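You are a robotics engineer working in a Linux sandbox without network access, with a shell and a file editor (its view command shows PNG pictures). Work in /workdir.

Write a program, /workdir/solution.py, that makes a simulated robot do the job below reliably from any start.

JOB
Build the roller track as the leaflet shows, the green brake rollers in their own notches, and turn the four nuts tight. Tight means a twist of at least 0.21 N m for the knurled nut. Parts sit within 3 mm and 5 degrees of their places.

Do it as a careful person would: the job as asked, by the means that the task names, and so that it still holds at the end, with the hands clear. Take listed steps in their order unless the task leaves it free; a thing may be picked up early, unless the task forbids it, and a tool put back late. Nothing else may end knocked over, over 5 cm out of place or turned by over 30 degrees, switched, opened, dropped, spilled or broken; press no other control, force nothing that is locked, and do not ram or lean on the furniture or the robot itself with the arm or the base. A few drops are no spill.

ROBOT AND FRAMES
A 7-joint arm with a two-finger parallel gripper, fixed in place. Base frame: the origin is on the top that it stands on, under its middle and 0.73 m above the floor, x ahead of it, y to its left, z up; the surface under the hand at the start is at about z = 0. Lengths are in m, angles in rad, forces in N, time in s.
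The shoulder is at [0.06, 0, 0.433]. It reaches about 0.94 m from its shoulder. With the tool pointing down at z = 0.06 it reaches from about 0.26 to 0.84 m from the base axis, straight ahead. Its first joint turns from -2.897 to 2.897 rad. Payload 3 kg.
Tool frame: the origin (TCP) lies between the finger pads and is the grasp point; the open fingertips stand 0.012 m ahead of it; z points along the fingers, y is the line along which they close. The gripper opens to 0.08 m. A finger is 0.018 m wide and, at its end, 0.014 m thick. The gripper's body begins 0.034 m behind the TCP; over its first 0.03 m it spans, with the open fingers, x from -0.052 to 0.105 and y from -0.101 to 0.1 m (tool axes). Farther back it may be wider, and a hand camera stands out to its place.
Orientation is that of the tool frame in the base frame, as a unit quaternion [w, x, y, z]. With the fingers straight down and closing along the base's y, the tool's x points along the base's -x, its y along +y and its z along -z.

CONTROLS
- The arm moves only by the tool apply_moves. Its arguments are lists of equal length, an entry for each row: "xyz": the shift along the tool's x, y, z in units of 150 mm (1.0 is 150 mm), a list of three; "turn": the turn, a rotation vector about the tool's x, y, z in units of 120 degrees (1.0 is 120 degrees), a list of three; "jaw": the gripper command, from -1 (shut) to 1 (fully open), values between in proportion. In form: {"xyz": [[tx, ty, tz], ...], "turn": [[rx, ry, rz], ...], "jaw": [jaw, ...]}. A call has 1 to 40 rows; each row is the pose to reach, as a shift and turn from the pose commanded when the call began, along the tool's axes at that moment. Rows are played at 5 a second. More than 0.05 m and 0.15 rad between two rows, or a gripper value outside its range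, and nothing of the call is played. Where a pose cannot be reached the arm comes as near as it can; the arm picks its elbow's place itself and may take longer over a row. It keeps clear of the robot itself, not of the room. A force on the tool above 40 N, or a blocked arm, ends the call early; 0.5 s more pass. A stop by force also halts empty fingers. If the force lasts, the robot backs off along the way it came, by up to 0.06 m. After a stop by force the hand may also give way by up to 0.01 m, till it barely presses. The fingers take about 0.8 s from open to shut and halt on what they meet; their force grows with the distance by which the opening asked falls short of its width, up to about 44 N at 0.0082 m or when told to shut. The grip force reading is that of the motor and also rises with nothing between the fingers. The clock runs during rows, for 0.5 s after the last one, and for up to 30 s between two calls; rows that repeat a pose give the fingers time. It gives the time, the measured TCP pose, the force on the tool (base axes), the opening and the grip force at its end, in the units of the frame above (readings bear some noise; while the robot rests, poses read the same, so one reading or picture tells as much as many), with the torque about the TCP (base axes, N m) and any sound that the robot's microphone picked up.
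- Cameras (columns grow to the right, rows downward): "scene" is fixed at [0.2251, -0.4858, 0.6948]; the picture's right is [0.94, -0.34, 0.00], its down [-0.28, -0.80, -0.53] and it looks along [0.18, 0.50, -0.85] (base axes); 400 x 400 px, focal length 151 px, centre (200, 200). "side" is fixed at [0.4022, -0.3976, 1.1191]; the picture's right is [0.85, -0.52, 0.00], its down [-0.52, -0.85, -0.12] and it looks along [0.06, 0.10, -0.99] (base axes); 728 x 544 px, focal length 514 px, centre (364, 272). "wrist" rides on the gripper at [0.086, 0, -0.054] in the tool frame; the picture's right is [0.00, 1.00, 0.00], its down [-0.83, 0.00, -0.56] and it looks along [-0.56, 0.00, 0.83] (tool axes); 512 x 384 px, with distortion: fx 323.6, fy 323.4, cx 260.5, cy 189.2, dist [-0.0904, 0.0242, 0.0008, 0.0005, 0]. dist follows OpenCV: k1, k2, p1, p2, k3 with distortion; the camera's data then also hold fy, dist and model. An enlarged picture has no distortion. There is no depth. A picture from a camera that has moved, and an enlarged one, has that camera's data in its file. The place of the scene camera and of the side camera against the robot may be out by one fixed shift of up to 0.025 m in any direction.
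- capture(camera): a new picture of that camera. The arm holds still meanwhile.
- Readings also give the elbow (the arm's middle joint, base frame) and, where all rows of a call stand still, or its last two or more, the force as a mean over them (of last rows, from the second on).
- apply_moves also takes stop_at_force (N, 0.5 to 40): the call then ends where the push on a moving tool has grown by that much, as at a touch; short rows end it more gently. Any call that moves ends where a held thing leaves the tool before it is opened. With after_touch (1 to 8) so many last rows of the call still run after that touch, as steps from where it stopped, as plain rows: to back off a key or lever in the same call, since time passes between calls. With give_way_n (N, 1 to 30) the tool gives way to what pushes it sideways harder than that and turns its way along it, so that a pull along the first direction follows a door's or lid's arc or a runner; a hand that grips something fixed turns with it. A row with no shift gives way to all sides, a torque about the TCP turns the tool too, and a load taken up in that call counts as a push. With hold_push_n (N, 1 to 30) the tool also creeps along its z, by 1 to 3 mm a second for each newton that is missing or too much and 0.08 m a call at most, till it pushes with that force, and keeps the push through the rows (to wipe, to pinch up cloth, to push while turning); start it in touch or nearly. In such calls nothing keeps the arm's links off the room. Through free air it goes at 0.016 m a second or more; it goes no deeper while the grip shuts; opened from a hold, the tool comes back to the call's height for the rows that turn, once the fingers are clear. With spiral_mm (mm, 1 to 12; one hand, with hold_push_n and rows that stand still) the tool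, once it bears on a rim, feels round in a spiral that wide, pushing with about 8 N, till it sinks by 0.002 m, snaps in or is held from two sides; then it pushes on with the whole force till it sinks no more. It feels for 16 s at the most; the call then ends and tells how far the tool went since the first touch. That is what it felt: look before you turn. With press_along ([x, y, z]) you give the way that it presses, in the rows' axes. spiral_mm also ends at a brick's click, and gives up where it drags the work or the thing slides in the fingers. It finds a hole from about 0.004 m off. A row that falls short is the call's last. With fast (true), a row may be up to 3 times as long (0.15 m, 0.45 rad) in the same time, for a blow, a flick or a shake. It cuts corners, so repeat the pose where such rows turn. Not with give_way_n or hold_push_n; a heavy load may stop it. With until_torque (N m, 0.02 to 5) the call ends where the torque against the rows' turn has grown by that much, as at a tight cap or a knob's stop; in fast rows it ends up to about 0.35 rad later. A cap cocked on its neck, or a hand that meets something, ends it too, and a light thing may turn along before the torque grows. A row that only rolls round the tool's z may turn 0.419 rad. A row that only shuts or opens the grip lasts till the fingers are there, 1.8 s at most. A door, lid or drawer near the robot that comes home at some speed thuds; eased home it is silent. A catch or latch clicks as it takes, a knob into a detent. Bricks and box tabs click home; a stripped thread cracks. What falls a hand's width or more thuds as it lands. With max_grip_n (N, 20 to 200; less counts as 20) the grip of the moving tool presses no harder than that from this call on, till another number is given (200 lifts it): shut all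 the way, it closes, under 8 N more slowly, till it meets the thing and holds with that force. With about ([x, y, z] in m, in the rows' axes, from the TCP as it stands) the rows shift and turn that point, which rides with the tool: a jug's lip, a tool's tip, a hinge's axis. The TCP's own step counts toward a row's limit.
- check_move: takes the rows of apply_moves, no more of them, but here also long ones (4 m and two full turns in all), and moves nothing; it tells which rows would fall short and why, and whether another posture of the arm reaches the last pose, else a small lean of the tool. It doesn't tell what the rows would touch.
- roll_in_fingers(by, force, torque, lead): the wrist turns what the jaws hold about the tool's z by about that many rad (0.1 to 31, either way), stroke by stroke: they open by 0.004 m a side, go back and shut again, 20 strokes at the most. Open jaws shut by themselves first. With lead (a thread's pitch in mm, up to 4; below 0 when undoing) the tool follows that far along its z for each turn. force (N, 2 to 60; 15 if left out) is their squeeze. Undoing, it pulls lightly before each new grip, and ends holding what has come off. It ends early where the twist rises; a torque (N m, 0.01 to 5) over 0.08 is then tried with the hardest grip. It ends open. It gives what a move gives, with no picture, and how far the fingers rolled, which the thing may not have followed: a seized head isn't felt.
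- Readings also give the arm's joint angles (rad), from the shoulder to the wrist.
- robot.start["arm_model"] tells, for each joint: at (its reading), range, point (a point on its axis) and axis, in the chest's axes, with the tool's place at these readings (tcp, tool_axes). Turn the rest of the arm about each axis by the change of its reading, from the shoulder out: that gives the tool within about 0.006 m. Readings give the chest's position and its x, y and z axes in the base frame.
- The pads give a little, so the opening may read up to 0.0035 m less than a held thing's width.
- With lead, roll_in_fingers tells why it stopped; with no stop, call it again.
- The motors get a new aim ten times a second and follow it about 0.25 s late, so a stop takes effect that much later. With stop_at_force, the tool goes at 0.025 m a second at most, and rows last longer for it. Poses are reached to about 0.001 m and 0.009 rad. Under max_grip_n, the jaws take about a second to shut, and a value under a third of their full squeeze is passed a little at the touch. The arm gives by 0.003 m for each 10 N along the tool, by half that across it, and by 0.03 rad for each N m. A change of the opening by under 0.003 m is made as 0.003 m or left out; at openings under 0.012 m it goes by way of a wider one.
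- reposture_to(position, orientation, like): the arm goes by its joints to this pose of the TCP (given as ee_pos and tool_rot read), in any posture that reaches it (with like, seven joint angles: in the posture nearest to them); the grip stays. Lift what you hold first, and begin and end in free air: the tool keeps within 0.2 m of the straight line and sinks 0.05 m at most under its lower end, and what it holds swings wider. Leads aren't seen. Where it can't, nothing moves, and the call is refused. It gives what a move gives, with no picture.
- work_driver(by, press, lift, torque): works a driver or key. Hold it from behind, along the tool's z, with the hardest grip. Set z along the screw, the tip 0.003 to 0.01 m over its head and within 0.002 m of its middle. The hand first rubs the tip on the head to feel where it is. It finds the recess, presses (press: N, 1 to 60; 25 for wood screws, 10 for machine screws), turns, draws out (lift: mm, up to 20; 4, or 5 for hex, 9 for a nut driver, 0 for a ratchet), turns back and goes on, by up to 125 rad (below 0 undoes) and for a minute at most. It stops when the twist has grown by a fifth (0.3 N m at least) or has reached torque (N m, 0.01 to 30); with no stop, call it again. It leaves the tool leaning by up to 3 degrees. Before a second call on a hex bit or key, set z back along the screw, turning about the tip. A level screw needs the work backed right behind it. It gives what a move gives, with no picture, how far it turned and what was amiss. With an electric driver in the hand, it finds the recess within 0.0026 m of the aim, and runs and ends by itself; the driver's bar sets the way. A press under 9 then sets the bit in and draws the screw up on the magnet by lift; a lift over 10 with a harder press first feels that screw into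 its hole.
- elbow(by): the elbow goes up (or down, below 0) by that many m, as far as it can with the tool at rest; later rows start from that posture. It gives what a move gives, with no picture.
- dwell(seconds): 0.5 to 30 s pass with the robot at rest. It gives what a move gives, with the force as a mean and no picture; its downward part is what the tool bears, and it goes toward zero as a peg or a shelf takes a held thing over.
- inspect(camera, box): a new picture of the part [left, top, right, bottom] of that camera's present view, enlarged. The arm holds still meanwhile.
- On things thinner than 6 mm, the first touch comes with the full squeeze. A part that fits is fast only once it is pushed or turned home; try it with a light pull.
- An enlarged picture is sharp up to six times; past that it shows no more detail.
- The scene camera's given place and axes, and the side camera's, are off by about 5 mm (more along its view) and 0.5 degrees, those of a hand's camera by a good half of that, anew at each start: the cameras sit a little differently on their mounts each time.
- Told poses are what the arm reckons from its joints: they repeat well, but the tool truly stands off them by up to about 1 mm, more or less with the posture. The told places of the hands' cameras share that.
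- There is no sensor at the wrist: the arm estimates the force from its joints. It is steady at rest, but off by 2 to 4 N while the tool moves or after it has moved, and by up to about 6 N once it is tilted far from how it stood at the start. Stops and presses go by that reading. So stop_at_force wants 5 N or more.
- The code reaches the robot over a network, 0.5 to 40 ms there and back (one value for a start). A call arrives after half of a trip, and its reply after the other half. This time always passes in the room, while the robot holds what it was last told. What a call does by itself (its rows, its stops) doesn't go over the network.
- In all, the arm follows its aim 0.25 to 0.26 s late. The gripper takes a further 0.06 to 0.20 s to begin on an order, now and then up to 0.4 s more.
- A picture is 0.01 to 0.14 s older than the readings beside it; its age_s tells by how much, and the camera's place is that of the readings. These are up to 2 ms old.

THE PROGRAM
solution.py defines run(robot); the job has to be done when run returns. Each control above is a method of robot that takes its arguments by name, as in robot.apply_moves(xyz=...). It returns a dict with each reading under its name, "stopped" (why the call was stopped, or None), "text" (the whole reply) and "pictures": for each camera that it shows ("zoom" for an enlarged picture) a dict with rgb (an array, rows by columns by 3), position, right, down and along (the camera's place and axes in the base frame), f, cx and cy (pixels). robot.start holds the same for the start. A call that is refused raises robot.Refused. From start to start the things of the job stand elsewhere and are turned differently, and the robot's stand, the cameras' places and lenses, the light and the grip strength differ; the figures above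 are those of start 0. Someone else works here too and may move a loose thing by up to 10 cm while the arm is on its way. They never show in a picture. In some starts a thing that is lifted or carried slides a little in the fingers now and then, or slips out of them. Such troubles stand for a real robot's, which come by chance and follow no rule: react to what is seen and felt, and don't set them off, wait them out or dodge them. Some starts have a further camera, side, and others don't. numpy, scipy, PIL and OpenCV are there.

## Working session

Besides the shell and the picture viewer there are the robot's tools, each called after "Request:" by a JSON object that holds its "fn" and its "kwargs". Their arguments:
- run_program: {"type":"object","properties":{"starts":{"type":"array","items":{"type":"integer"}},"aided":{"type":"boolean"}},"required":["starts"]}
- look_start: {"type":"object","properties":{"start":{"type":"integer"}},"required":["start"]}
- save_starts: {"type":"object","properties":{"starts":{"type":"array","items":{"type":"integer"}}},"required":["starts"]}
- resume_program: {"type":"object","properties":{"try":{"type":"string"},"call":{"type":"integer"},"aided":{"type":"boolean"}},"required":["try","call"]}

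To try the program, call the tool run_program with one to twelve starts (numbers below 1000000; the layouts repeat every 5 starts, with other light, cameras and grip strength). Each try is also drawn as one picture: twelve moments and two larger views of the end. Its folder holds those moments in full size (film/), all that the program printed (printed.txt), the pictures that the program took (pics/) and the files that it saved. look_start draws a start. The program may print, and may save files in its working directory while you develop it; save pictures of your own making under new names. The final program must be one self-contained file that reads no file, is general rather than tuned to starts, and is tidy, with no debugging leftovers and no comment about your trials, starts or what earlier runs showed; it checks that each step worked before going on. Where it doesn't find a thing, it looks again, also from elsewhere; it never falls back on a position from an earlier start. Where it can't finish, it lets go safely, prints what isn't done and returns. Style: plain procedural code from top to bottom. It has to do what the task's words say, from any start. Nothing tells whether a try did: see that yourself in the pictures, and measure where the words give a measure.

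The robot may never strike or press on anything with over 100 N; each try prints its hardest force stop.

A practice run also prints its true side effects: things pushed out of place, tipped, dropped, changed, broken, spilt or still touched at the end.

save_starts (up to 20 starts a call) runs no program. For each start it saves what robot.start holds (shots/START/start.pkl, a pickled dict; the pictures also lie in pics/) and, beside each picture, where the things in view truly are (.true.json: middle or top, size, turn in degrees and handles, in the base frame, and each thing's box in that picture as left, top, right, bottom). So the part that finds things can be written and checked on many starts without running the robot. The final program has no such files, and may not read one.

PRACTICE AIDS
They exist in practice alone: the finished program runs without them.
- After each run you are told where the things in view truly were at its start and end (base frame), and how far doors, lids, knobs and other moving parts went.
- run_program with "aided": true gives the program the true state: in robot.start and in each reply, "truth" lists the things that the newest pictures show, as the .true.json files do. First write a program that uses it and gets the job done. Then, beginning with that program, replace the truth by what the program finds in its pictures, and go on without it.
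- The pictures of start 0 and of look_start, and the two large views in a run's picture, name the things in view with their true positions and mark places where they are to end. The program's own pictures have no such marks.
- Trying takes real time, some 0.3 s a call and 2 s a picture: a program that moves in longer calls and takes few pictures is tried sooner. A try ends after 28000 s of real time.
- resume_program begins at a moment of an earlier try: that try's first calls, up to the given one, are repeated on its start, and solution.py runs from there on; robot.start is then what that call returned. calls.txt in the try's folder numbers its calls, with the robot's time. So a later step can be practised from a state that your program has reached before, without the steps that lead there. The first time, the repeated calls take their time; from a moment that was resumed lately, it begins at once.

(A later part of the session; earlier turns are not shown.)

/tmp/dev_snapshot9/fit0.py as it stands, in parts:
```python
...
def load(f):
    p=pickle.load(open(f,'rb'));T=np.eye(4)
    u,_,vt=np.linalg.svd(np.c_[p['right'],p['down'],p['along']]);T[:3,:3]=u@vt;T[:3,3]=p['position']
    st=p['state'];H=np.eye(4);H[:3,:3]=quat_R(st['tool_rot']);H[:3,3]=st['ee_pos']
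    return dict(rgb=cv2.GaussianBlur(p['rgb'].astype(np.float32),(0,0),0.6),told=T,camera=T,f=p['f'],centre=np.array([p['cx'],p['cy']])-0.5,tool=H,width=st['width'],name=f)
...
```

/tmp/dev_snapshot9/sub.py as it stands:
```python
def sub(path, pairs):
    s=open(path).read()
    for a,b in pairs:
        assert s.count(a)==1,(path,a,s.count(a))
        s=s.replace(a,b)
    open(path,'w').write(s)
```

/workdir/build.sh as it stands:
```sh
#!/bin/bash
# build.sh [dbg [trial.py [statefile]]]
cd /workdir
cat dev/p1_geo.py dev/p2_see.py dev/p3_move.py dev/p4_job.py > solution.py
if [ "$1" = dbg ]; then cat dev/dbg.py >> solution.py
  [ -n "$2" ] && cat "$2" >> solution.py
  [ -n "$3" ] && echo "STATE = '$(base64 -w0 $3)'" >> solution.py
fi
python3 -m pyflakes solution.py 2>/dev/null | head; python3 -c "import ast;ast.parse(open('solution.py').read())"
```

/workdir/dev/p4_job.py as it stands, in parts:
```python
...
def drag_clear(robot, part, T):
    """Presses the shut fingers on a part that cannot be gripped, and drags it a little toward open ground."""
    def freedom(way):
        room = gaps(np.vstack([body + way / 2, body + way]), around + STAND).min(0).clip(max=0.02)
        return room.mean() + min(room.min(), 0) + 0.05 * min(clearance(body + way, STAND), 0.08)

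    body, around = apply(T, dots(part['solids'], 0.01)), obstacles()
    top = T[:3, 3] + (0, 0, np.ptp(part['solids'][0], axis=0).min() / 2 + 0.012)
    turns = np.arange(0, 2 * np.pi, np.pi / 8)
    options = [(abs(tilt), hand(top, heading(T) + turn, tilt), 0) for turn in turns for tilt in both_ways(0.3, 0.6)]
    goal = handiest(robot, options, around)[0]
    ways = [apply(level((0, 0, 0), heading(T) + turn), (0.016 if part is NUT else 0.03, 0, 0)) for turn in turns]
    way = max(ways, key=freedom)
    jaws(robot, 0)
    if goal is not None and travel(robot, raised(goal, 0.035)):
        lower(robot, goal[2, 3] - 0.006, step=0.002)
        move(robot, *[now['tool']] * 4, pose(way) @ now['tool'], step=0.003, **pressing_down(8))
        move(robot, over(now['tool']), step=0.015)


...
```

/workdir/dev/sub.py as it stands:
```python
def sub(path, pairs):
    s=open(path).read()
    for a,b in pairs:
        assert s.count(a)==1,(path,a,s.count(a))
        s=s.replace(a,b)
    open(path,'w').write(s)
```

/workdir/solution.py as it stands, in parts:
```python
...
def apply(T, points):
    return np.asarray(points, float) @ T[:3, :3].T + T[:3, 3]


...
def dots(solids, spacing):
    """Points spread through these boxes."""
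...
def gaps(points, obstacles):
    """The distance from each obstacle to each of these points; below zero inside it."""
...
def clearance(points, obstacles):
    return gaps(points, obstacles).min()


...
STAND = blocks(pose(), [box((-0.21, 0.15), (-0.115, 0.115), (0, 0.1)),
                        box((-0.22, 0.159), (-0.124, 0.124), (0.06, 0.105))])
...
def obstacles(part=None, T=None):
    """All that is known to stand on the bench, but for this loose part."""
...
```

```bash
cd /workdir/dev; python3 - <<'E'
from sub import sub
sub('p4_job.py', [("""    def freedom(way):
        room = gaps(np.vstack([body + way / 2, body + way]), around + STAND).min(0).clip(max=0.02)
        return room.mean() + min(room.min(), 0) + 0.05 * min(clearance(body + way, STAND), 0.08)

    body, around = apply(T, dots(part['solids'], 0.01)), obstacles()
""", """    body, around = apply(T, dots(part['solids'], 0.01)), obstacles()

    def freedom(way):
        room = gaps(np.vstack([body + way / 2, body + way]), around + STAND).min(0).clip(max=0.02)
        return room.mean() + min(room.min(), 0) + 0.05 * min(clearance(body + way, STAND), 0.08)

""")])
E
cd ..; ./build.sh; cp solution.py dev/solution_clean_c12b.py; md5sum solution.py; wc -l solution.py; awk 'length>120' solution.py; grep -n -E 'open\(|pickle|truth|print\(|DEV|import ' solution.py
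python3 - <<'E'
import ast,re
src=open('/workdir/solution.py').read()
t=ast.parse(src)
names=[n.name for n in t.body if isinstance(n,ast.FunctionDef)]+[x.id for n in t.body if isinstance(n,ast.Assign) for x in n.targets if isinstance(x,ast.Name)]
print('unused:',[n for n in names if len(re.findall(r'\b'+n+r'\b',src))<2])
E
```

```text
fdfcf0814d4e3357291d034e93fcb16f  solution.py
1586 solution.py
6:import contextlib
7:import itertools
9:import cv2
10:import numpy as np
11:from scipy.spatial.transform import Rotation
1586:    print('Not done: ' + ', '.join(undone) if undone else 'The track is built and its nuts are tight.')
unused: []
```

Request:
{"fn": "run_program", "kwargs": {"starts": [120,121,122,123,124,125,126,127,128,129,132,133]}}

```text
start 120: the program ran to its end; ended at 1180 s after 766 calls; force stops 1, the hardest at 40 N; side effects: none; picture: runs/065_start120/film.png
truly, at the start (base frame, m): steel roller middle [0.213, -0.208, 0.026], turned 0.0 degrees; steel roller middle [0.783, -0.208, 0.026], turned 0.0 degrees; steel roller middle [0.121, -0.208, 0.026], turned 0.0 degrees; green brake roller middle [0.829, -0.208, 0.026], turned 0.0 degrees; steel roller middle [0.737, -0.208, 0.026], turned 0.0 degrees; steel roller middle [0.075, -0.208, 0.026], turned 0.0 degrees; green brake roller middle [0.875, -0.208, 0.026], turned 0.0 degrees; steel roller middle [0.167, -0.208, 0.026], turned 0.0 degrees; end stop middle [-0.045, -0.25, 0.038], turned 0.0 degrees; guide rail middle [0.331, -0.405, 0.009], turned 6.0 degrees; guide rail middle [0.637, -0.343, 0.009], turned -1.0 degrees; knurled nut middle [-0.02, -0.379, 0.009], turned -91.0 degrees; knurled nut middle [0.08, -0.354, 0.009], turned -57.0 degrees; knurled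 nut middle [0.024, -0.289, 0.009], turned -117.0 degrees; knurled nut middle [0.006, -0.226, 0.009], turned -89.0 degrees; track leaflet middle [0.439, 0.022, 0.133], turned -1.0 degrees
truly, at the end (base frame, m): steel roller middle [0.483, -0.207, 0.036], turned 0.0 degrees; steel roller middle [0.526, -0.207, 0.036], turned 0.0 degrees; steel roller middle [0.357, -0.205, 0.036], turned 0.0 degrees; green brake roller middle [0.567, -0.206, 0.036], turned 0.0 degrees; steel roller middle [0.609, -0.207, 0.036], turned 0.0 degrees; steel roller middle [0.315, -0.204, 0.036], turned 0.0 degrees; green brake roller middle [0.441, -0.206, 0.036], turned 0.0 degrees; steel roller middle [0.399, -0.205, 0.036], turned 0.0 degrees; end stop middle [0.639, -0.206, 0.048], turned 0.0 degrees; guide rail middle [0.474, -0.286, 0.054], turned 0.0 degrees; guide rail middle [0.476, -0.125, 0.054], turned 0.0 degrees; knurled nut middle [0.661, -0.286, 0.071], turned -108.0 degrees; knurled nut middle [0.289, -0.286, 0.071], turned -73.0 degrees; knurled nut middle [0.289, -0.124, 0.071], turned -107.0 degrees; knurled nut middle [0.661, -0.124, 0.071], turned -71.0 degrees; track leaflet middle [0.439, 0.022, 0.133], turned -1.0 degrees
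The track is built and its nuts are tight.

start 121: the program ran to its end; ended at 1241 s after 796 calls; force stops 1, the hardest at 40 N; side effects: none; picture: runs/065_start121/film.png
truly, at the start (base frame, m): steel roller middle [0.213, -0.208, 0.026], turned 0.0 degrees; steel roller middle [0.783, -0.208, 0.026], turned 0.0 degrees; steel roller middle [0.121, -0.208, 0.026], turned 0.0 degrees; green brake roller middle [0.829, -0.208, 0.026], turned 0.0 degrees; steel roller middle [0.737, -0.208, 0.026], turned 0.0 degrees; steel roller middle [0.075, -0.208, 0.026], turned 0.0 degrees; green brake roller middle [0.875, -0.208, 0.026], turned 0.0 degrees; steel roller middle [0.167, -0.208, 0.026], turned 0.0 degrees; end stop middle [-0.045, -0.25, 0.038], turned 0.0 degrees; guide rail middle [0.377, -0.415, 0.009], turned 1.0 degrees; guide rail middle [0.644, -0.357, 0.009], turned 5.0 degrees; knurled nut middle [0.155, -0.348, 0.009], turned -115.0 degrees; knurled nut middle [0.067, -0.37, 0.009], turned -63.0 degrees; knurled nut middle [0.021, -0.286, 0.009], turned -83.0 degrees; knurled nut middle [-0.002, -0.151, 0.009], turned -66.0 degrees; track leaflet middle [0.419, 0.027, 0.133], turned -5.0 degrees
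truly, at the end (base frame, m): steel roller middle [0.484, -0.205, 0.036], turned 0.0 degrees; steel roller middle [0.526, -0.206, 0.036], turned 0.0 degrees; steel roller middle [0.358, -0.206, 0.036], turned 0.0 degrees; green brake roller middle [0.567, -0.206, 0.036], turned 0.0 degrees; steel roller middle [0.609, -0.206, 0.036], turned 0.0 degrees; steel roller middle [0.315, -0.205, 0.036], turned 0.0 degrees; green brake roller middle [0.442, -0.207, 0.036], turned 0.0 degrees; steel roller middle [0.399, -0.205, 0.036], turned 0.0 degrees; end stop middle [0.639, -0.206, 0.048], turned 0.0 degrees; guide rail middle [0.475, -0.287, 0.054], turned 0.0 degrees; guide rail middle [0.476, -0.125, 0.054], turned 0.0 degrees; knurled nut middle [0.289, -0.286, 0.071], turned -129.0 degrees; knurled nut middle [0.289, -0.124, 0.071], turned -74.0 degrees; knurled nut middle [0.661, -0.286, 0.071], turned -82.0 degrees; knurled nut middle [0.661, -0.124, 0.071], turned -172.0 degrees; track leaflet middle [0.419, 0.028, 0.133], turned -5.0 degrees
The track is built and its nuts are tight.

start 122: the program ran to its end; ended at 1287 s after 828 calls; force stops 1, the hardest at 40 N; side effects: none; picture: runs/065_start122/film.png
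truly, at the start (base frame, m): steel roller middle [0.213, -0.208, 0.026], turned 0.0 degrees; steel roller middle [0.783, -0.208, 0.026], turned 0.0 degrees; steel roller middle [0.121, -0.208, 0.026], turned 0.0 degrees; green brake roller middle [0.829, -0.208, 0.026], turned 0.0 degrees; steel roller middle [0.737, -0.208, 0.026], turned 0.0 degrees; steel roller middle [0.075, -0.208, 0.026], turned 0.0 degrees; green brake roller middle [0.875, -0.208, 0.026], turned 0.0 degrees; steel roller middle [0.167, -0.208, 0.026], turned 0.0 degrees; end stop middle [-0.045, -0.25, 0.038], turned 0.0 degrees; guide rail middle [0.256, -0.392, 0.009], turned 13.0 degrees; guide rail middle [0.726, -0.342, 0.009], turned -2.0 degrees; knurled nut middle [0.018, -0.32, 0.009], turned -85.0 degrees; knurled nut middle [0.015, -0.374, 0.009], turned -110.0 degrees; knurled nut middle [0.015, -0.255, 0.009], turned -73.0 degrees; knurled nut middle [0.011, -0.156, 0.009], turned -111.0 degrees; track leaflet middle [0.572, 0.057, 0.133], turned -5.0 degrees
truly, at the end (base frame, m): steel roller middle [0.484, -0.205, 0.036], turned 0.0 degrees; steel roller middle [0.526, -0.205, 0.036], turned 0.0 degrees; steel roller middle [0.357, -0.207, 0.036], turned 0.0 degrees; green brake roller middle [0.567, -0.205, 0.037], turned 0.0 degrees; steel roller middle [0.609, -0.205, 0.036], turned 0.0 degrees; steel roller middle [0.315, -0.204, 0.036], turned 0.0 degrees; green brake roller middle [0.441, -0.207, 0.036], turned 0.0 degrees; steel roller middle [0.399, -0.204, 0.037], turned 0.0 degrees; end stop middle [0.639, -0.205, 0.048], turned 0.0 degrees; guide rail middle [0.476, -0.286, 0.054], turned 0.0 degrees; guide rail middle [0.475, -0.124, 0.054], turned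 0.0 degrees; knurled nut middle [0.289, -0.124, 0.071], turned -106.0 degrees; knurled nut middle [0.289, -0.286, 0.071], turned -124.0 degrees; knurled nut middle [0.661, -0.286, 0.071], turned -107.0 degrees; knurled nut middle [0.661, -0.124, 0.071], turned 164.0 degrees; track leaflet middle [0.572, 0.057, 0.133], turned -5.0 degrees
The track is built and its nuts are tight.

start 123: the program ran to its end; ended at 1274 s after 806 calls; force stops 1, the hardest at 40 N; side effects: none; picture: runs/065_start123/film.png
truly, at the start (base frame, m): steel roller middle [0.213, -0.208, 0.026], turned 0.0 degrees; steel roller middle [0.783, -0.208, 0.026], turned 0.0 degrees; steel roller middle [0.121, -0.208, 0.026], turned 0.0 degrees; green brake roller middle [0.829, -0.208, 0.026], turned 0.0 degrees; steel roller middle [0.737, -0.208, 0.026], turned 0.0 degrees; steel roller middle [0.075, -0.208, 0.026], turned 0.0 degrees; green brake roller middle [0.875, -0.208, 0.026], turned 0.0 degrees; steel roller middle [0.167, -0.208, 0.026], turned 0.0 degrees; end stop middle [-0.045, -0.25, 0.038], turned 0.0 degrees; guide rail middle [0.254, -0.381, 0.009], turned 9.0 degrees; guide rail middle [0.689, -0.389, 0.009], turned 13.0 degrees; knurled nut middle [0.02, -0.406, 0.009], turned -85.0 degrees; knurled nut middle [-0.005, -0.29, 0.009], turned -92.0 degrees; knurled nut middle [0.023, -0.207, 0.009], turned -111.0 degrees; knurled nut middle [0.009, -0.142, 0.009], turned -52.0 degrees; track leaflet middle [0.399, 0.074, 0.133], turned 8.0 degrees
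truly, at the end (base frame, m): steel roller middle [0.483, -0.204, 0.036], turned 0.0 degrees; steel roller middle [0.525, -0.204, 0.036], turned 0.0 degrees; steel roller middle [0.357, -0.205, 0.036], turned 0.0 degrees; green brake roller middle [0.567, -0.205, 0.036], turned 0.0 degrees; steel roller middle [0.609, -0.205, 0.036], turned 0.0 degrees; steel roller middle [0.315, -0.204, 0.036], turned 0.0 degrees; green brake roller middle [0.441, -0.204, 0.037], turned 0.0 degrees; steel roller middle [0.399, -0.205, 0.037], turned 0.0 degrees; end stop middle [0.639, -0.206, 0.048], turned 0.0 degrees; guide rail middle [0.474, -0.287, 0.054], turned 0.0 degrees; guide rail middle [0.475, -0.124, 0.054], turned 0.0 degrees; knurled nut middle [0.289, -0.286, 0.071], turned -100.0 degrees; knurled nut middle [0.289, -0.124, 0.071], turned -56.0 degrees; knurled nut middle [0.661, -0.286, 0.071], turned -146.0 degrees; knurled nut middle [0.661, -0.124, 0.071], turned 35.0 degrees; track leaflet middle [0.399, 0.074, 0.133], turned 8.0 degrees
The track is built and its nuts are tight.

start 124: the program ran to its end; ended at 1338 s after 836 calls; force stops 0; side effects: none; picture: runs/065_start124/film.png
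truly, at the start (base frame, m): steel roller middle [0.213, -0.208, 0.026], turned 0.0 degrees; steel roller middle [0.783, -0.208, 0.026], turned 0.0 degrees; steel roller middle [0.121, -0.208, 0.026], turned 0.0 degrees; green brake roller middle [0.829, -0.208, 0.026], turned 0.0 degrees; steel roller middle [0.737, -0.208, 0.026], turned 0.0 degrees; steel roller middle [0.075, -0.208, 0.026], turned 0.0 degrees; green brake roller middle [0.875, -0.208, 0.026], turned 0.0 degrees; steel roller middle [0.167, -0.208, 0.026], turned 0.0 degrees; end stop middle [-0.045, -0.25, 0.038], turned 0.0 degrees; guide rail middle [0.321, -0.403, 0.009], turned 2.0 degrees; guide rail middle [0.726, -0.335, 0.009], turned 4.0 degrees; knurled nut middle [0.011, -0.324, 0.009], turned -121.0 degrees; knurled nut middle [0.101, -0.341, 0.009], turned -99.0 degrees; knurled nut middle [0.024, -0.266, 0.009], turned -79.0 degrees; knurled nut middle [0.008, -0.17, 0.009], turned -89.0 degrees
truly, at the end (base frame, m): steel roller middle [0.483, -0.204, 0.036], turned 0.0 degrees; steel roller middle [0.525, -0.205, 0.036], turned 0.0 degrees; steel roller middle [0.357, -0.206, 0.036], turned 0.0 degrees; green brake roller middle [0.567, -0.205, 0.036], turned 0.0 degrees; steel roller middle [0.61, -0.205, 0.036], turned 0.0 degrees; steel roller middle [0.316, -0.204, 0.036], turned 0.0 degrees; green brake roller middle [0.442, -0.205, 0.036], turned 0.0 degrees; steel roller middle [0.399, -0.204, 0.037], turned 0.0 degrees; end stop middle [0.639, -0.205, 0.048], turned 0.0 degrees; guide rail middle [0.476, -0.286, 0.054], turned 0.0 degrees; guide rail middle [0.475, -0.123, 0.054], turned 0.0 degrees; knurled nut middle [0.289, -0.124, 0.071], turned -144.0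 degrees; knurled nut middle [0.289, -0.286, 0.071], turned -98.0 degrees; knurled nut middle [0.661, -0.286, 0.071], turned -43.0 degrees; knurled nut middle [0.661, -0.124, 0.071], turned -165.0 degrees; track leaflet middle [0.53, 0.041, 0.133], turned -9.0 degrees
The track is built and its nuts are tight.

start 125: the program ran to its end; ended at 1182 s after 759 calls; force stops 2, the hardest at 40 N; side effects: none; picture: runs/065_start125/film.png
truly, at the start (base frame, m): steel roller middle [0.213, -0.208, 0.026], turned 0.0 degrees; steel roller middle [0.783, -0.208, 0.026], turned 0.0 degrees; steel roller middle [0.121, -0.208, 0.026], turned 0.0 degrees; green brake roller middle [0.829, -0.208, 0.026], turned 0.0 degrees; steel roller middle [0.737, -0.208, 0.026], turned 0.0 degrees; steel roller middle [0.075, -0.208, 0.026], turned 0.0 degrees; green brake roller middle [0.875, -0.208, 0.026], turned 0.0 degrees; steel roller middle [0.167, -0.208, 0.026], turned 0.0 degrees; end stop middle [-0.045, -0.25, 0.038], turned 0.0 degrees; guide rail middle [0.331, -0.405, 0.009], turned 6.0 degrees; guide rail middle [0.637, -0.343, 0.009], turned -1.0 degrees; knurled nut middle [-0.02, -0.379, 0.009], turned -91.0 degrees; knurled nut middle [0.08, -0.354, 0.009], turned -57.0 degrees; knurled nut middle [0.024, -0.289, 0.009], turned -117.0 degrees; knurled nut middle [0.006, -0.226, 0.009], turned -89.0 degrees; track leaflet middle [0.439, 0.022, 0.133], turned -1.0 degrees
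truly, at the end (base frame, m): steel roller middle [0.484, -0.203, 0.036], turned 0.0 degrees; steel roller middle [0.526, -0.206, 0.036], turned 0.0 degrees; steel roller middle [0.358, -0.205, 0.036], turned 0.0 degrees; green brake roller middle [0.567, -0.206, 0.036], turned 0.0 degrees; steel roller middle [0.61, -0.206, 0.036], turned 0.0 degrees; steel roller middle [0.315, -0.205, 0.036], turned 0.0 degrees; green brake roller middle [0.441, -0.207, 0.036], turned 0.0 degrees; steel roller middle [0.399, -0.204, 0.036], turned 0.0 degrees; end stop middle [0.639, -0.204, 0.048], turned 0.0 degrees; guide rail middle [0.474, -0.286, 0.054], turned 0.0 degrees; guide rail middle [0.475, -0.125, 0.054], turned 0.0 degrees; knurled nut middle [0.661, -0.286, 0.071], turned -104.0 degrees; knurled nut middle [0.289, -0.286, 0.071], turned -68.0 degrees; knurled nut middle [0.289, -0.124, 0.071], turned -101.0 degrees; knurled nut middle [0.661, -0.124, 0.071], turned -69.0 degrees; track leaflet middle [0.439, 0.022, 0.133], turned -1.0 degrees
The track is built and its nuts are tight.

start 126: the program ran to its end; ended at 1452 s after 945 calls; force stops 0; side effects: none; picture: runs/065_start126/film.png
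truly, at the start (base frame, m): steel roller middle [0.213, -0.208, 0.026], turned 0.0 degrees; steel roller middle [0.783, -0.208, 0.026], turned 0.0 degrees; steel roller middle [0.121, -0.208, 0.026], turned 0.0 degrees; green brake roller middle [0.829, -0.208, 0.026], turned 0.0 degrees; steel roller middle [0.737, -0.208, 0.026], turned 0.0 degrees; steel roller middle [0.075, -0.208, 0.026], turned 0.0 degrees; green brake roller middle [0.875, -0.208, 0.026], turned 0.0 degrees; steel roller middle [0.167, -0.208, 0.026], turned 0.0 degrees; end stop middle [-0.045, -0.25, 0.038], turned 0.0 degrees; guide rail middle [0.377, -0.415, 0.009], turned 1.0 degrees; guide rail middle [0.644, -0.357, 0.009], turned 5.0 degrees; knurled nut middle [0.155, -0.348, 0.009], turned -115.0 degrees; knurled nut middle [0.067, -0.37, 0.009], turned -63.0 degrees; knurled nut middle [0.021, -0.286, 0.009], turned -83.0 degrees; knurled nut middle [-0.002, -0.151, 0.009], turned -66.0 degrees; track leaflet middle [0.419, 0.027, 0.133], turned -5.0 degrees
truly, at the end (base frame, m): steel roller middle [0.483, -0.204, 0.036], turned 0.0 degrees; steel roller middle [0.525, -0.205, 0.037], turned 0.0 degrees; steel roller middle [0.358, -0.205, 0.036], turned 0.0 degrees; green brake roller middle [0.567, -0.206, 0.037], turned 0.0 degrees; steel roller middle [0.61, -0.205, 0.036], turned 0.0 degrees; steel roller middle [0.315, -0.204, 0.036], turned 0.0 degrees; green brake roller middle [0.442, -0.205, 0.036], turned 0.0 degrees; steel roller middle [0.399, -0.205, 0.036], turned 0.0 degrees; end stop middle [0.639, -0.205, 0.048], turned 0.0 degrees; guide rail middle [0.475, -0.287, 0.054], turned 0.0 degrees; guide rail middle [0.475, -0.124, 0.054], turned 0.0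 degrees; knurled nut middle [0.289, -0.286, 0.071], turned -123.0 degrees; knurled nut middle [0.289, -0.124, 0.071], turned -69.0 degrees; knurled nut middle [0.661, -0.286, 0.071], turned -67.0 degrees; knurled nut middle [0.661, -0.124, 0.071], turned 24.0 degrees; track leaflet middle [0.419, 0.028, 0.133], turned -5.0 degrees
The track is built and its nuts are tight.

start 127: the program ran to its end; ended at 1242 s after 792 calls; force stops 0; side effects: none; picture: runs/065_start127/film.png
truly, at the start (base frame, m): steel roller middle [0.213, -0.208, 0.026], turned 0.0 degrees; steel roller middle [0.783, -0.208, 0.026], turned 0.0 degrees; steel roller middle [0.121, -0.208, 0.026], turned 0.0 degrees; green brake roller middle [0.829, -0.208, 0.026], turned 0.0 degrees; steel roller middle [0.737, -0.208, 0.026], turned 0.0 degrees; steel roller middle [0.075, -0.208, 0.026], turned 0.0 degrees; green brake roller middle [0.875, -0.208, 0.026], turned 0.0 degrees; steel roller middle [0.167, -0.208, 0.026], turned 0.0 degrees; end stop middle [-0.045, -0.25, 0.038], turned 0.0 degrees; guide rail middle [0.256, -0.392, 0.009], turned 13.0 degrees; guide rail middle [0.726, -0.342, 0.009], turned -2.0 degrees; knurled nut middle [0.018, -0.32, 0.009], turned -85.0 degrees; knurled nut middle [0.015, -0.374, 0.009], turned -110.0 degrees; knurled nut middle [0.015, -0.255, 0.009], turned -73.0 degrees; knurled nut middle [0.011, -0.156, 0.009], turned -111.0 degrees; track leaflet middle [0.572, 0.057, 0.133], turned -5.0 degrees
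truly, at the end (base frame, m): steel roller middle [0.484, -0.204, 0.036], turned 0.0 degrees; steel roller middle [0.525, -0.205, 0.036], turned 0.0 degrees; steel roller middle [0.357, -0.205, 0.036], turned 0.0 degrees; green brake roller middle [0.567, -0.205, 0.036], turned 0.0 degrees; steel roller middle [0.61, -0.205, 0.036], turned 0.0 degrees; steel roller middle [0.316, -0.204, 0.036], turned 0.0 degrees; green brake roller middle [0.442, -0.205, 0.036], turned 0.0 degrees; steel roller middle [0.399, -0.205, 0.036], turned 0.0 degrees; end stop middle [0.639, -0.206, 0.048], turned 0.0 degrees; guide rail middle [0.474, -0.286, 0.054], turned 0.0 degrees; guide rail middle [0.475, -0.124, 0.054], turned 0.0 degrees; knurled nut middle [0.289, -0.124, 0.071], turned -98.0 degrees; knurled nut middle [0.289, -0.286, 0.071], turned -122.0 degrees; knurled nut middle [0.661, -0.286, 0.071], turned -78.0 degrees; knurled nut middle [0.661, -0.124, 0.071], turned 164.0 degrees; track leaflet middle [0.572, 0.057, 0.133], turned -5.0 degrees
The track is built and its nuts are tight.

start 128: the program ran to its end; ended at 1372 s after 843 calls; force stops 0; side effects: none; picture: runs/065_start128/film.png
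truly, at the start (base frame, m): steel roller middle [0.213, -0.208, 0.026], turned 0.0 degrees; steel roller middle [0.783, -0.208, 0.026], turned 0.0 degrees; steel roller middle [0.121, -0.208, 0.026], turned 0.0 degrees; green brake roller middle [0.829, -0.208, 0.026], turned 0.0 degrees; steel roller middle [0.737, -0.208, 0.026], turned 0.0 degrees; steel roller middle [0.075, -0.208, 0.026], turned 0.0 degrees; green brake roller middle [0.875, -0.208, 0.026], turned 0.0 degrees; steel roller middle [0.167, -0.208, 0.026], turned 0.0 degrees; end stop middle [-0.045, -0.25, 0.038], turned 0.0 degrees; guide rail middle [0.254, -0.381, 0.009], turned 9.0 degrees; guide rail middle [0.689, -0.389, 0.009], turned 13.0 degrees; knurled nut middle [0.02, -0.406, 0.009], turned -85.0 degrees; knurled nut middle [-0.005, -0.29, 0.009], turned -92.0 degrees; knurled nut middle [0.023, -0.207, 0.009], turned -111.0 degrees; knurled nut middle [0.009, -0.142, 0.009], turned -52.0 degrees; track leaflet middle [0.399, 0.074, 0.133], turned 8.0 degrees
truly, at the end (base frame, m): steel roller middle [0.483, -0.205, 0.036], turned 0.0 degrees; steel roller middle [0.525, -0.204, 0.036], turned 0.0 degrees; steel roller middle [0.358, -0.207, 0.036], turned 0.0 degrees; green brake roller middle [0.567, -0.204, 0.037], turned 0.0 degrees; steel roller middle [0.609, -0.206, 0.036], turned 0.0 degrees; steel roller middle [0.316, -0.204, 0.036], turned 0.0 degrees; green brake roller middle [0.441, -0.206, 0.036], turned 0.0 degrees; steel roller middle [0.399, -0.205, 0.036], turned 0.0 degrees; end stop middle [0.639, -0.205, 0.048], turned 0.0 degrees; guide rail middle [0.474, -0.286, 0.054], turned 0.0 degrees; guide rail middle [0.475, -0.123, 0.054], turned 0.0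 degrees; knurled nut middle [0.289, -0.286, 0.071], turned -93.0 degrees; knurled nut middle [0.289, -0.124, 0.071], turned -55.0 degrees; knurled nut middle [0.661, -0.286, 0.071], turned -146.0 degrees; knurled nut middle [0.661, -0.124, 0.071], turned 25.0 degrees; track leaflet middle [0.399, 0.074, 0.133], turned 8.0 degrees
The track is built and its nuts are tight.

start 129: the program ran to its end; ended at 1268 s after 819 calls; force stops 0; side effects: none; picture: runs/065_start129/film.png
truly, at the start (base frame, m): steel roller middle [0.213, -0.208, 0.026], turned 0.0 degrees; steel roller middle [0.783, -0.208, 0.026], turned 0.0 degrees; steel roller middle [0.121, -0.208, 0.026], turned 0.0 degrees; green brake roller middle [0.829, -0.208, 0.026], turned 0.0 degrees; steel roller middle [0.737, -0.208, 0.026], turned 0.0 degrees; steel roller middle [0.075, -0.208, 0.026], turned 0.0 degrees; green brake roller middle [0.875, -0.208, 0.026], turned 0.0 degrees; steel roller middle [0.167, -0.208, 0.026], turned 0.0 degrees; end stop middle [-0.045, -0.25, 0.038], turned 0.0 degrees; guide rail middle [0.321, -0.403, 0.009], turned 2.0 degrees; guide rail middle [0.726, -0.335, 0.009], turned 4.0 degrees; knurled nut middle [0.011, -0.324, 0.009], turned -121.0 degrees; knurled nut middle [0.101, -0.341, 0.009], turned -99.0 degrees; knurled nut middle [0.024, -0.266, 0.009], turned -79.0 degrees; knurled nut middle [0.008, -0.17, 0.009], turned -89.0 degrees
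truly, at the end (base frame, m): steel roller middle [0.483, -0.204, 0.036], turned 0.0 degrees; steel roller middle [0.525, -0.205, 0.036], turned 0.0 degrees; steel roller middle [0.357, -0.204, 0.036], turned 0.0 degrees; green brake roller middle [0.567, -0.205, 0.036], turned 0.0 degrees; steel roller middle [0.61, -0.204, 0.036], turned 0.0 degrees; steel roller middle [0.315, -0.204, 0.036], turned 0.0 degrees; green brake roller middle [0.442, -0.205, 0.036], turned 0.0 degrees; steel roller middle [0.399, -0.205, 0.036], turned 0.0 degrees; end stop middle [0.639, -0.206, 0.048], turned 0.0 degrees; guide rail middle [0.474, -0.286, 0.054], turned 0.0 degrees; guide rail middle [0.474, -0.124, 0.054], turned 0.0 degrees; knurled nut middle [0.289, -0.124, 0.071], turned -135.0 degrees; knurled nut middle [0.289, -0.286, 0.071], turned -107.0 degrees; knurled nut middle [0.661, -0.286, 0.071], turned -54.0 degrees; knurled nut middle [0.661, -0.124, 0.071], turned -166.0 degrees; track leaflet middle [0.53, 0.041, 0.133], turned -9.0 degrees
The track is built and its nuts are tight.

start 132: the program ran to its end; ended at 1270 s after 819 calls; force stops 0; side effects: none; picture: runs/065_start132/film.png
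truly, at the start (base frame, m): steel roller middle [0.213, -0.208, 0.026], turned 0.0 degrees; steel roller middle [0.783, -0.208, 0.026], turned 0.0 degrees; steel roller middle [0.121, -0.208, 0.026], turned 0.0 degrees; green brake roller middle [0.829, -0.208, 0.026], turned 0.0 degrees; steel roller middle [0.737, -0.208, 0.026], turned 0.0 degrees; steel roller middle [0.075, -0.208, 0.026], turned 0.0 degrees; green brake roller middle [0.875, -0.208, 0.026], turned 0.0 degrees; steel roller middle [0.167, -0.208, 0.026], turned 0.0 degrees; end stop middle [-0.045, -0.25, 0.038], turned 0.0 degrees; guide rail middle [0.256, -0.392, 0.009], turned 13.0 degrees; guide rail middle [0.726, -0.342, 0.009], turned -2.0 degrees; knurled nut middle [0.018, -0.32, 0.009], turned -85.0 degrees; knurled nut middle [0.015, -0.374, 0.009], turned -110.0 degrees; knurled nut middle [0.015, -0.255, 0.009], turned -73.0 degrees; knurled nut middle [0.011, -0.156, 0.009], turned -111.0 degrees; track leaflet middle [0.572, 0.057, 0.133], turned -5.0 degrees
truly, at the end (base frame, m): steel roller middle [0.483, -0.205, 0.036], turned 0.0 degrees; steel roller middle [0.526, -0.204, 0.036], turned 0.0 degrees; steel roller middle [0.357, -0.206, 0.036], turned 0.0 degrees; green brake roller middle [0.568, -0.205, 0.036], turned 0.0 degrees; steel roller middle [0.609, -0.204, 0.037], turned 0.0 degrees; steel roller middle [0.315, -0.205, 0.036], turned 0.0 degrees; green brake roller middle [0.441, -0.206, 0.036], turned 0.0 degrees; steel roller middle [0.399, -0.205, 0.036], turned 0.0 degrees; end stop middle [0.639, -0.205, 0.048], turned 0.0 degrees; guide rail middle [0.475, -0.286, 0.054], turned 0.0 degrees; guide rail middle [0.474, -0.124, 0.054], turned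 0.0 degrees; knurled nut middle [0.289, -0.124, 0.071], turned -97.0 degrees; knurled nut middle [0.289, -0.286, 0.071], turned -112.0 degrees; knurled nut middle [0.661, -0.286, 0.071], turned -67.0 degrees; knurled nut middle [0.661, -0.124, 0.071], turned 166.0 degrees; track leaflet middle [0.572, 0.057, 0.133], turned -5.0 degrees
The track is built and its nuts are tight.

start 133: the program ran to its end; ended at 1280 s after 799 calls; force stops 1, the hardest at 40 N; side effects: none; picture: runs/065_start133/film.png
truly, at the start (base frame, m): steel roller middle [0.213, -0.208, 0.026], turned 0.0 degrees; steel roller middle [0.783, -0.208, 0.026], turned 0.0 degrees; steel roller middle [0.121, -0.208, 0.026], turned 0.0 degrees; green brake roller middle [0.829, -0.208, 0.026], turned 0.0 degrees; steel roller middle [0.737, -0.208, 0.026], turned 0.0 degrees; steel roller middle [0.075, -0.208, 0.026], turned 0.0 degrees; green brake roller middle [0.875, -0.208, 0.026], turned 0.0 degrees; steel roller middle [0.167, -0.208, 0.026], turned 0.0 degrees; end stop middle [-0.045, -0.25, 0.038], turned 0.0 degrees; guide rail middle [0.254, -0.381, 0.009], turned 9.0 degrees; guide rail middle [0.689, -0.389, 0.009], turned 13.0 degrees; knurled nut middle [0.02, -0.406, 0.009], turned -85.0 degrees; knurled nut middle [-0.005, -0.29, 0.009], turned -92.0 degrees; knurled nut middle [0.023, -0.207, 0.009], turned -111.0 degrees; knurled nut middle [0.009, -0.142, 0.009], turned -52.0 degrees
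truly, at the end (base frame, m): steel roller middle [0.483, -0.204, 0.036], turned 0.0 degrees; steel roller middle [0.525, -0.205, 0.036], turned 0.0 degrees; steel roller middle [0.358, -0.204, 0.036], turned 0.0 degrees; green brake roller middle [0.567, -0.205, 0.036], turned 0.0 degrees; steel roller middle [0.609, -0.204, 0.037], turned 0.0 degrees; steel roller middle [0.315, -0.205, 0.036], turned 0.0 degrees; green brake roller middle [0.442, -0.205, 0.036], turned 0.0 degrees; steel roller middle [0.399, -0.204, 0.036], turned 0.0 degrees; end stop middle [0.639, -0.206, 0.048], turned 0.0 degrees; guide rail middle [0.474, -0.286, 0.054], turned 0.0 degrees; guide rail middle [0.475, -0.124, 0.054], turned 0.0 degrees; knurled nut middle [0.289, -0.286, 0.071], turned -107.0 degrees; knurled nut middle [0.289, -0.124, 0.071], turned -107.0 degrees; knurled nut middle [0.661, -0.286, 0.071], turned -152.0 degrees; knurled nut middle [0.661, -0.124, 0.071], turned 32.0 degrees; track leaflet middle [0.399, 0.074, 0.133], turned 8.0 degrees
The track is built and its nuts are tight.
```

View /workdir/runs/065_start126/film.png

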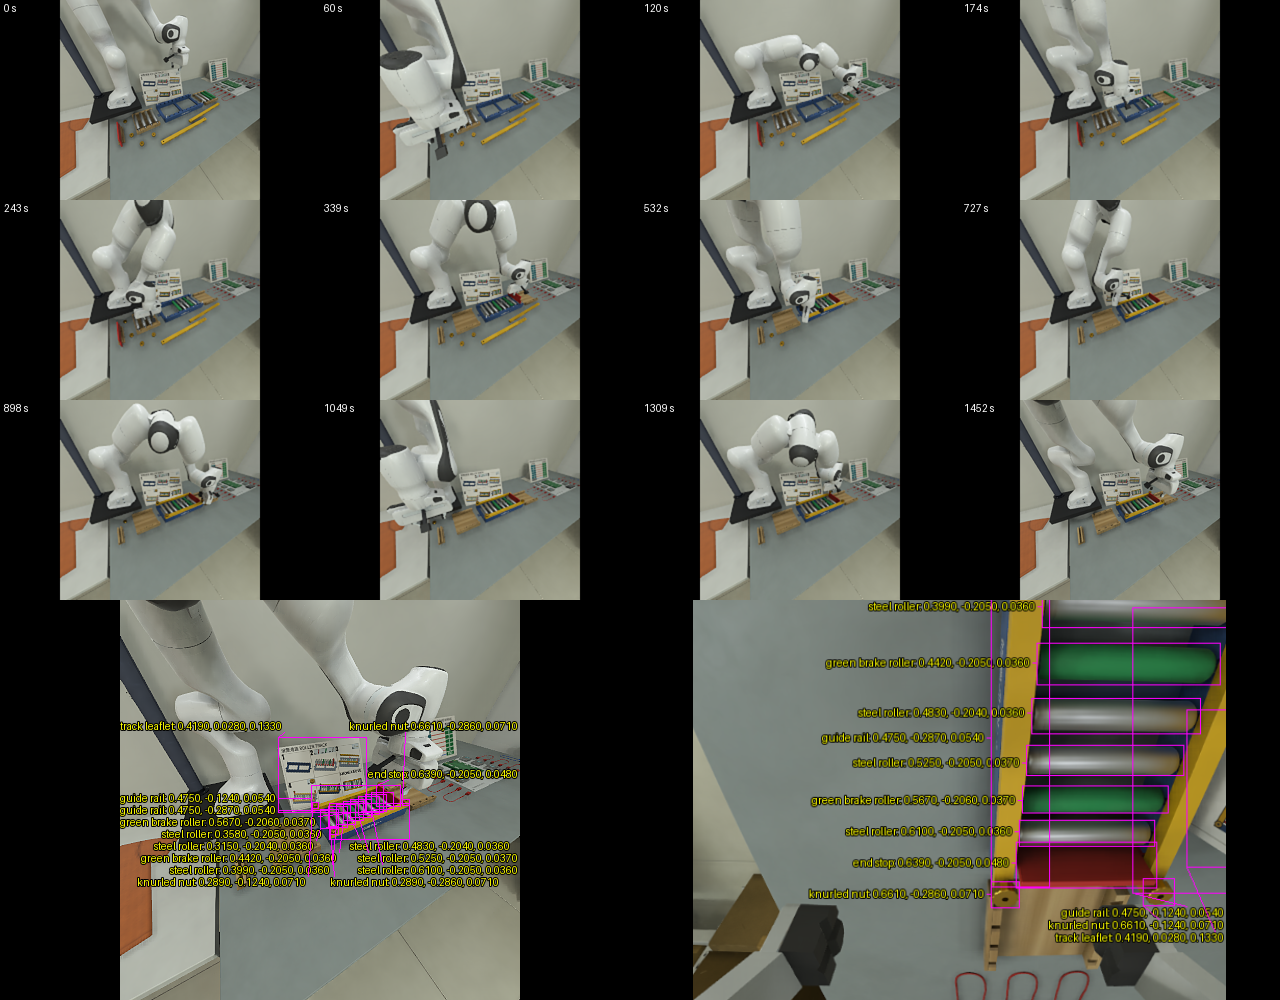

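```bash
cd /workdir; ls runs/065_start126; ls runs/065_start126/pics | head -6; head -c 900 runs/065_start126/pics/$(ls runs/065_start126/pics | grep json | sed -n 5p); echo; head -5 runs/065_start126/calls.txt; awk '{print $4,$5,$6,$7}' runs/065_start126/calls.txt | sort | uniq -c; for r in runs/065_start*; do echo $r $(grep -c inspect $r/calls.txt); done
```

```text
calls.txt
film
film.png
pics
printed.txt
solution.py
000_scene.json
000_scene.png
000_side.json
000_side.png
000_wrist.json
000_wrist.png
{"position": [0.466, -0.2707, 0.4662], "right": [-1.0, -0.0052, 0.0041], "down": [-0.0046, 0.9889, 0.1487], "along": [-0.0048, 0.1487, -0.9889], "f": 299.7, "cx": 261.1, "cy": 189.6, "age_s": 0.02}
1 0.1 s inspect
2 3.7 s apply_moves
3 3.7 s inspect
4 8.5 s apply_moves
5 8.5 s inspect
    713 apply_moves   
    133 check_move   
      4 elbow   
     89 inspect   
      6 reposture_to   
runs/065_start120 73
runs/065_start121 77
runs/065_start122 83
runs/065_start123 80
runs/065_start124 90
runs/065_start125 74
runs/065_start126 89
runs/065_start127 78
runs/065_start128 94
runs/065_start129 85
runs/065_start132 84
runs/065_start133 84
```

```bash
cd /workdir; ls runs/065_start126/pics | sed -n 7,12p; python3 - <<'E'
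import json,glob,os,numpy as np
for r in sorted(glob.glob('runs/065_start*')):
    calls=[l.split() for l in open(r+'/calls.txt')]
    insp=[int(c[0]) for c in calls if c[3]=='inspect']
    fs=sorted(f for f in glob.glob(r+'/pics/*zoom*.json'))
    P=[np.array(json.load(open(f))['position']) for f in fs]
    A=[np.array(json.load(open(f))['along']) for f in fs]
    out=[]
    for k in range(15,len(P)):
        if P[k][2]>0.24 and not (P[k][2]<0.27 and False):
            t=P[k]+A[k]*(0.03-P[k][2])/A[k][2]
            out.append(f"{os.path.basename(fs[k])[:3]}@{insp[k]}({t[0]*1e3:.0f},{t[1]*1e3:.0f},h{P[k][2]*1e3:.0f})")
    print(r[-3:],len(fs),' '.join(out))
E
```

```text
001_zoom.json
001_zoom.png
003_zoom.json
003_zoom.png
006_zoom.json
006_zoom.png
120 73 316@283(541,-392,h248) 338@303(240,-462,h249)
121 77 313@280(548,-415,h248) 335@300(279,-466,h247) 706@654(381,-414,h276)
122 83 131@109(213,-204,h335) 345@311(627,-388,h249) 365@330(173,-462,h247) 734@683(261,-388,h274)
123 80 327@293(607,-460,h249) 349@314(165,-445,h247) 716@665(568,-415,h277)
124 90 323@289(633,-392,h249) 343@308(225,-458,h248) 357@321(407,-321,h453) 359@323(276,-471,h250) 361@325(271,-376,h252) 363@327(264,-282,h252) 487@444(11,-321,h275) 748@695(384,-400,h276)
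125 74 307@273(538,-392,h248) 327@291(239,-465,h251)
126 89 301@272(552,-417,h248) 321@290(282,-469,h249) 753@702(-23,-226,h276) 792@741(-119,-183,h276) 859@806(374,-415,h276)
127 78 307@274(625,-387,h248) 329@295(171,-464,h247) 697@646(259,-389,h276)
128 94 239@213(248,-208,h336) 335@301(604,-460,h248) 348@314(630,-314,h453) 351@316(615,-502,h248) 353@318(594,-412,h250) 355@320(574,-319,h249) 379@342(165,-446,h249) 743@691(566,-417,h275) 756@704(566,-417,h276)
129 85 325@292(631,-390,h249) 348@313(227,-458,h249) 709@658(265,-403,h275) 724@672(265,-402,h276)
132 84 326@292(627,-388,h248) 346@311(172,-462,h248) 468@426(17,-319,h276) 729@676(261,-388,h276)
133 84 302@269(604,-462,h248) 322@288(166,-446,h249) 443@402(-5,-289,h277) 706@654(569,-415,h277)
```

```bash
cd /workdir; python3 - <<'E'
import glob,os,cv2,numpy as np
ev=[(122,131),(124,357),(124,487),(126,753),(126,792),(128,239),(128,348),(128,756),(129,724),(132,468),(133,443)]
tiles=[]
for s,n in ev:
    r=f'runs/065_start{s}'
    calls=[l.split() for l in open(r+'/calls.txt')]
    insp=[int(c[0]) for c in calls if c[3]=='inspect']
    fs=sorted(glob.glob(r+'/pics/*zoom*.png'))
    k=[int(os.path.basename(f)[:3]) for f in fs].index(n)
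    print(s,n,'between last picture and search:',[ (c[3][:5],c[1]) for c in calls[insp[k-1]:insp[k]-1]])
    row=[]
    for j in (k-1,k):
        im=cv2.resize(cv2.imread(fs[j]),(320,240),interpolation=cv2.INTER_AREA)
        cv2.putText(im,f'{s} call {insp[j]}',(4,16),0,0.5,(0,0,255),2)
        row.append(im)
    tiles.append(np.hstack(row))
tiles.append(np.zeros_like(tiles[0]))
cv2.imwrite('v/ev065.png',np.vstack([np.hstack(tiles[i:i+2]) for i in range(0,12,2)]))
E
```

```text
122 131 between last picture and search: [('apply', '174.3'), ('apply', '175.0'), ('apply', '175.7'), ('apply', '177.8'), ('apply', '178.9'), ('apply', '180.0'), ('apply', '181.1'), ('apply', '181.8'), ('apply', '182.9'), ('apply', '185.1')]
124 357 between last picture and search: [('apply', '396.9'), ('apply', '397.6'), ('apply', '398.3'), ('apply', '400.5'), ('apply', '401.6'), ('apply', '402.6'), ('apply', '404.1'), ('apply', '405.4'), ('apply', '408.7')]
124 487 between last picture and search: [('apply', '643.3'), ('repos', '645.4')]
126 753 between last picture and search: [('apply', '1056.6')]
126 792 between last picture and search: [('apply', '1123.8'), ('repos', '1129.3')]
128 239 between last picture and search: [('apply', '233.3'), ('apply', '234.0'), ('apply', '236.1'), ('apply', '237.1'), ('apply', '238.1'), ('apply', '239.4'), ('apply', '240.9'), ('apply', '243.1'), ('repos', '244.5')]
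128 348 between last picture and search: [('apply', '409.7'), ('apply', '410.4'), ('apply', '412.6'), ('apply', '413.5'), ('apply', '414.6'), ('apply', '415.9'), ('apply', '417.4'), ('apply', '420.6')]
128 756 between last picture and search: [('apply', '1129.9')]
129 724 between last picture and search: [('apply', '1016.0'), ('repos', '1017.5')]
132 468 between last picture and search: [('apply', '582.5'), ('repos', '584.5')]
133 443 between last picture and search: [('apply', '580.6'), ('repos', '582.4')]
```

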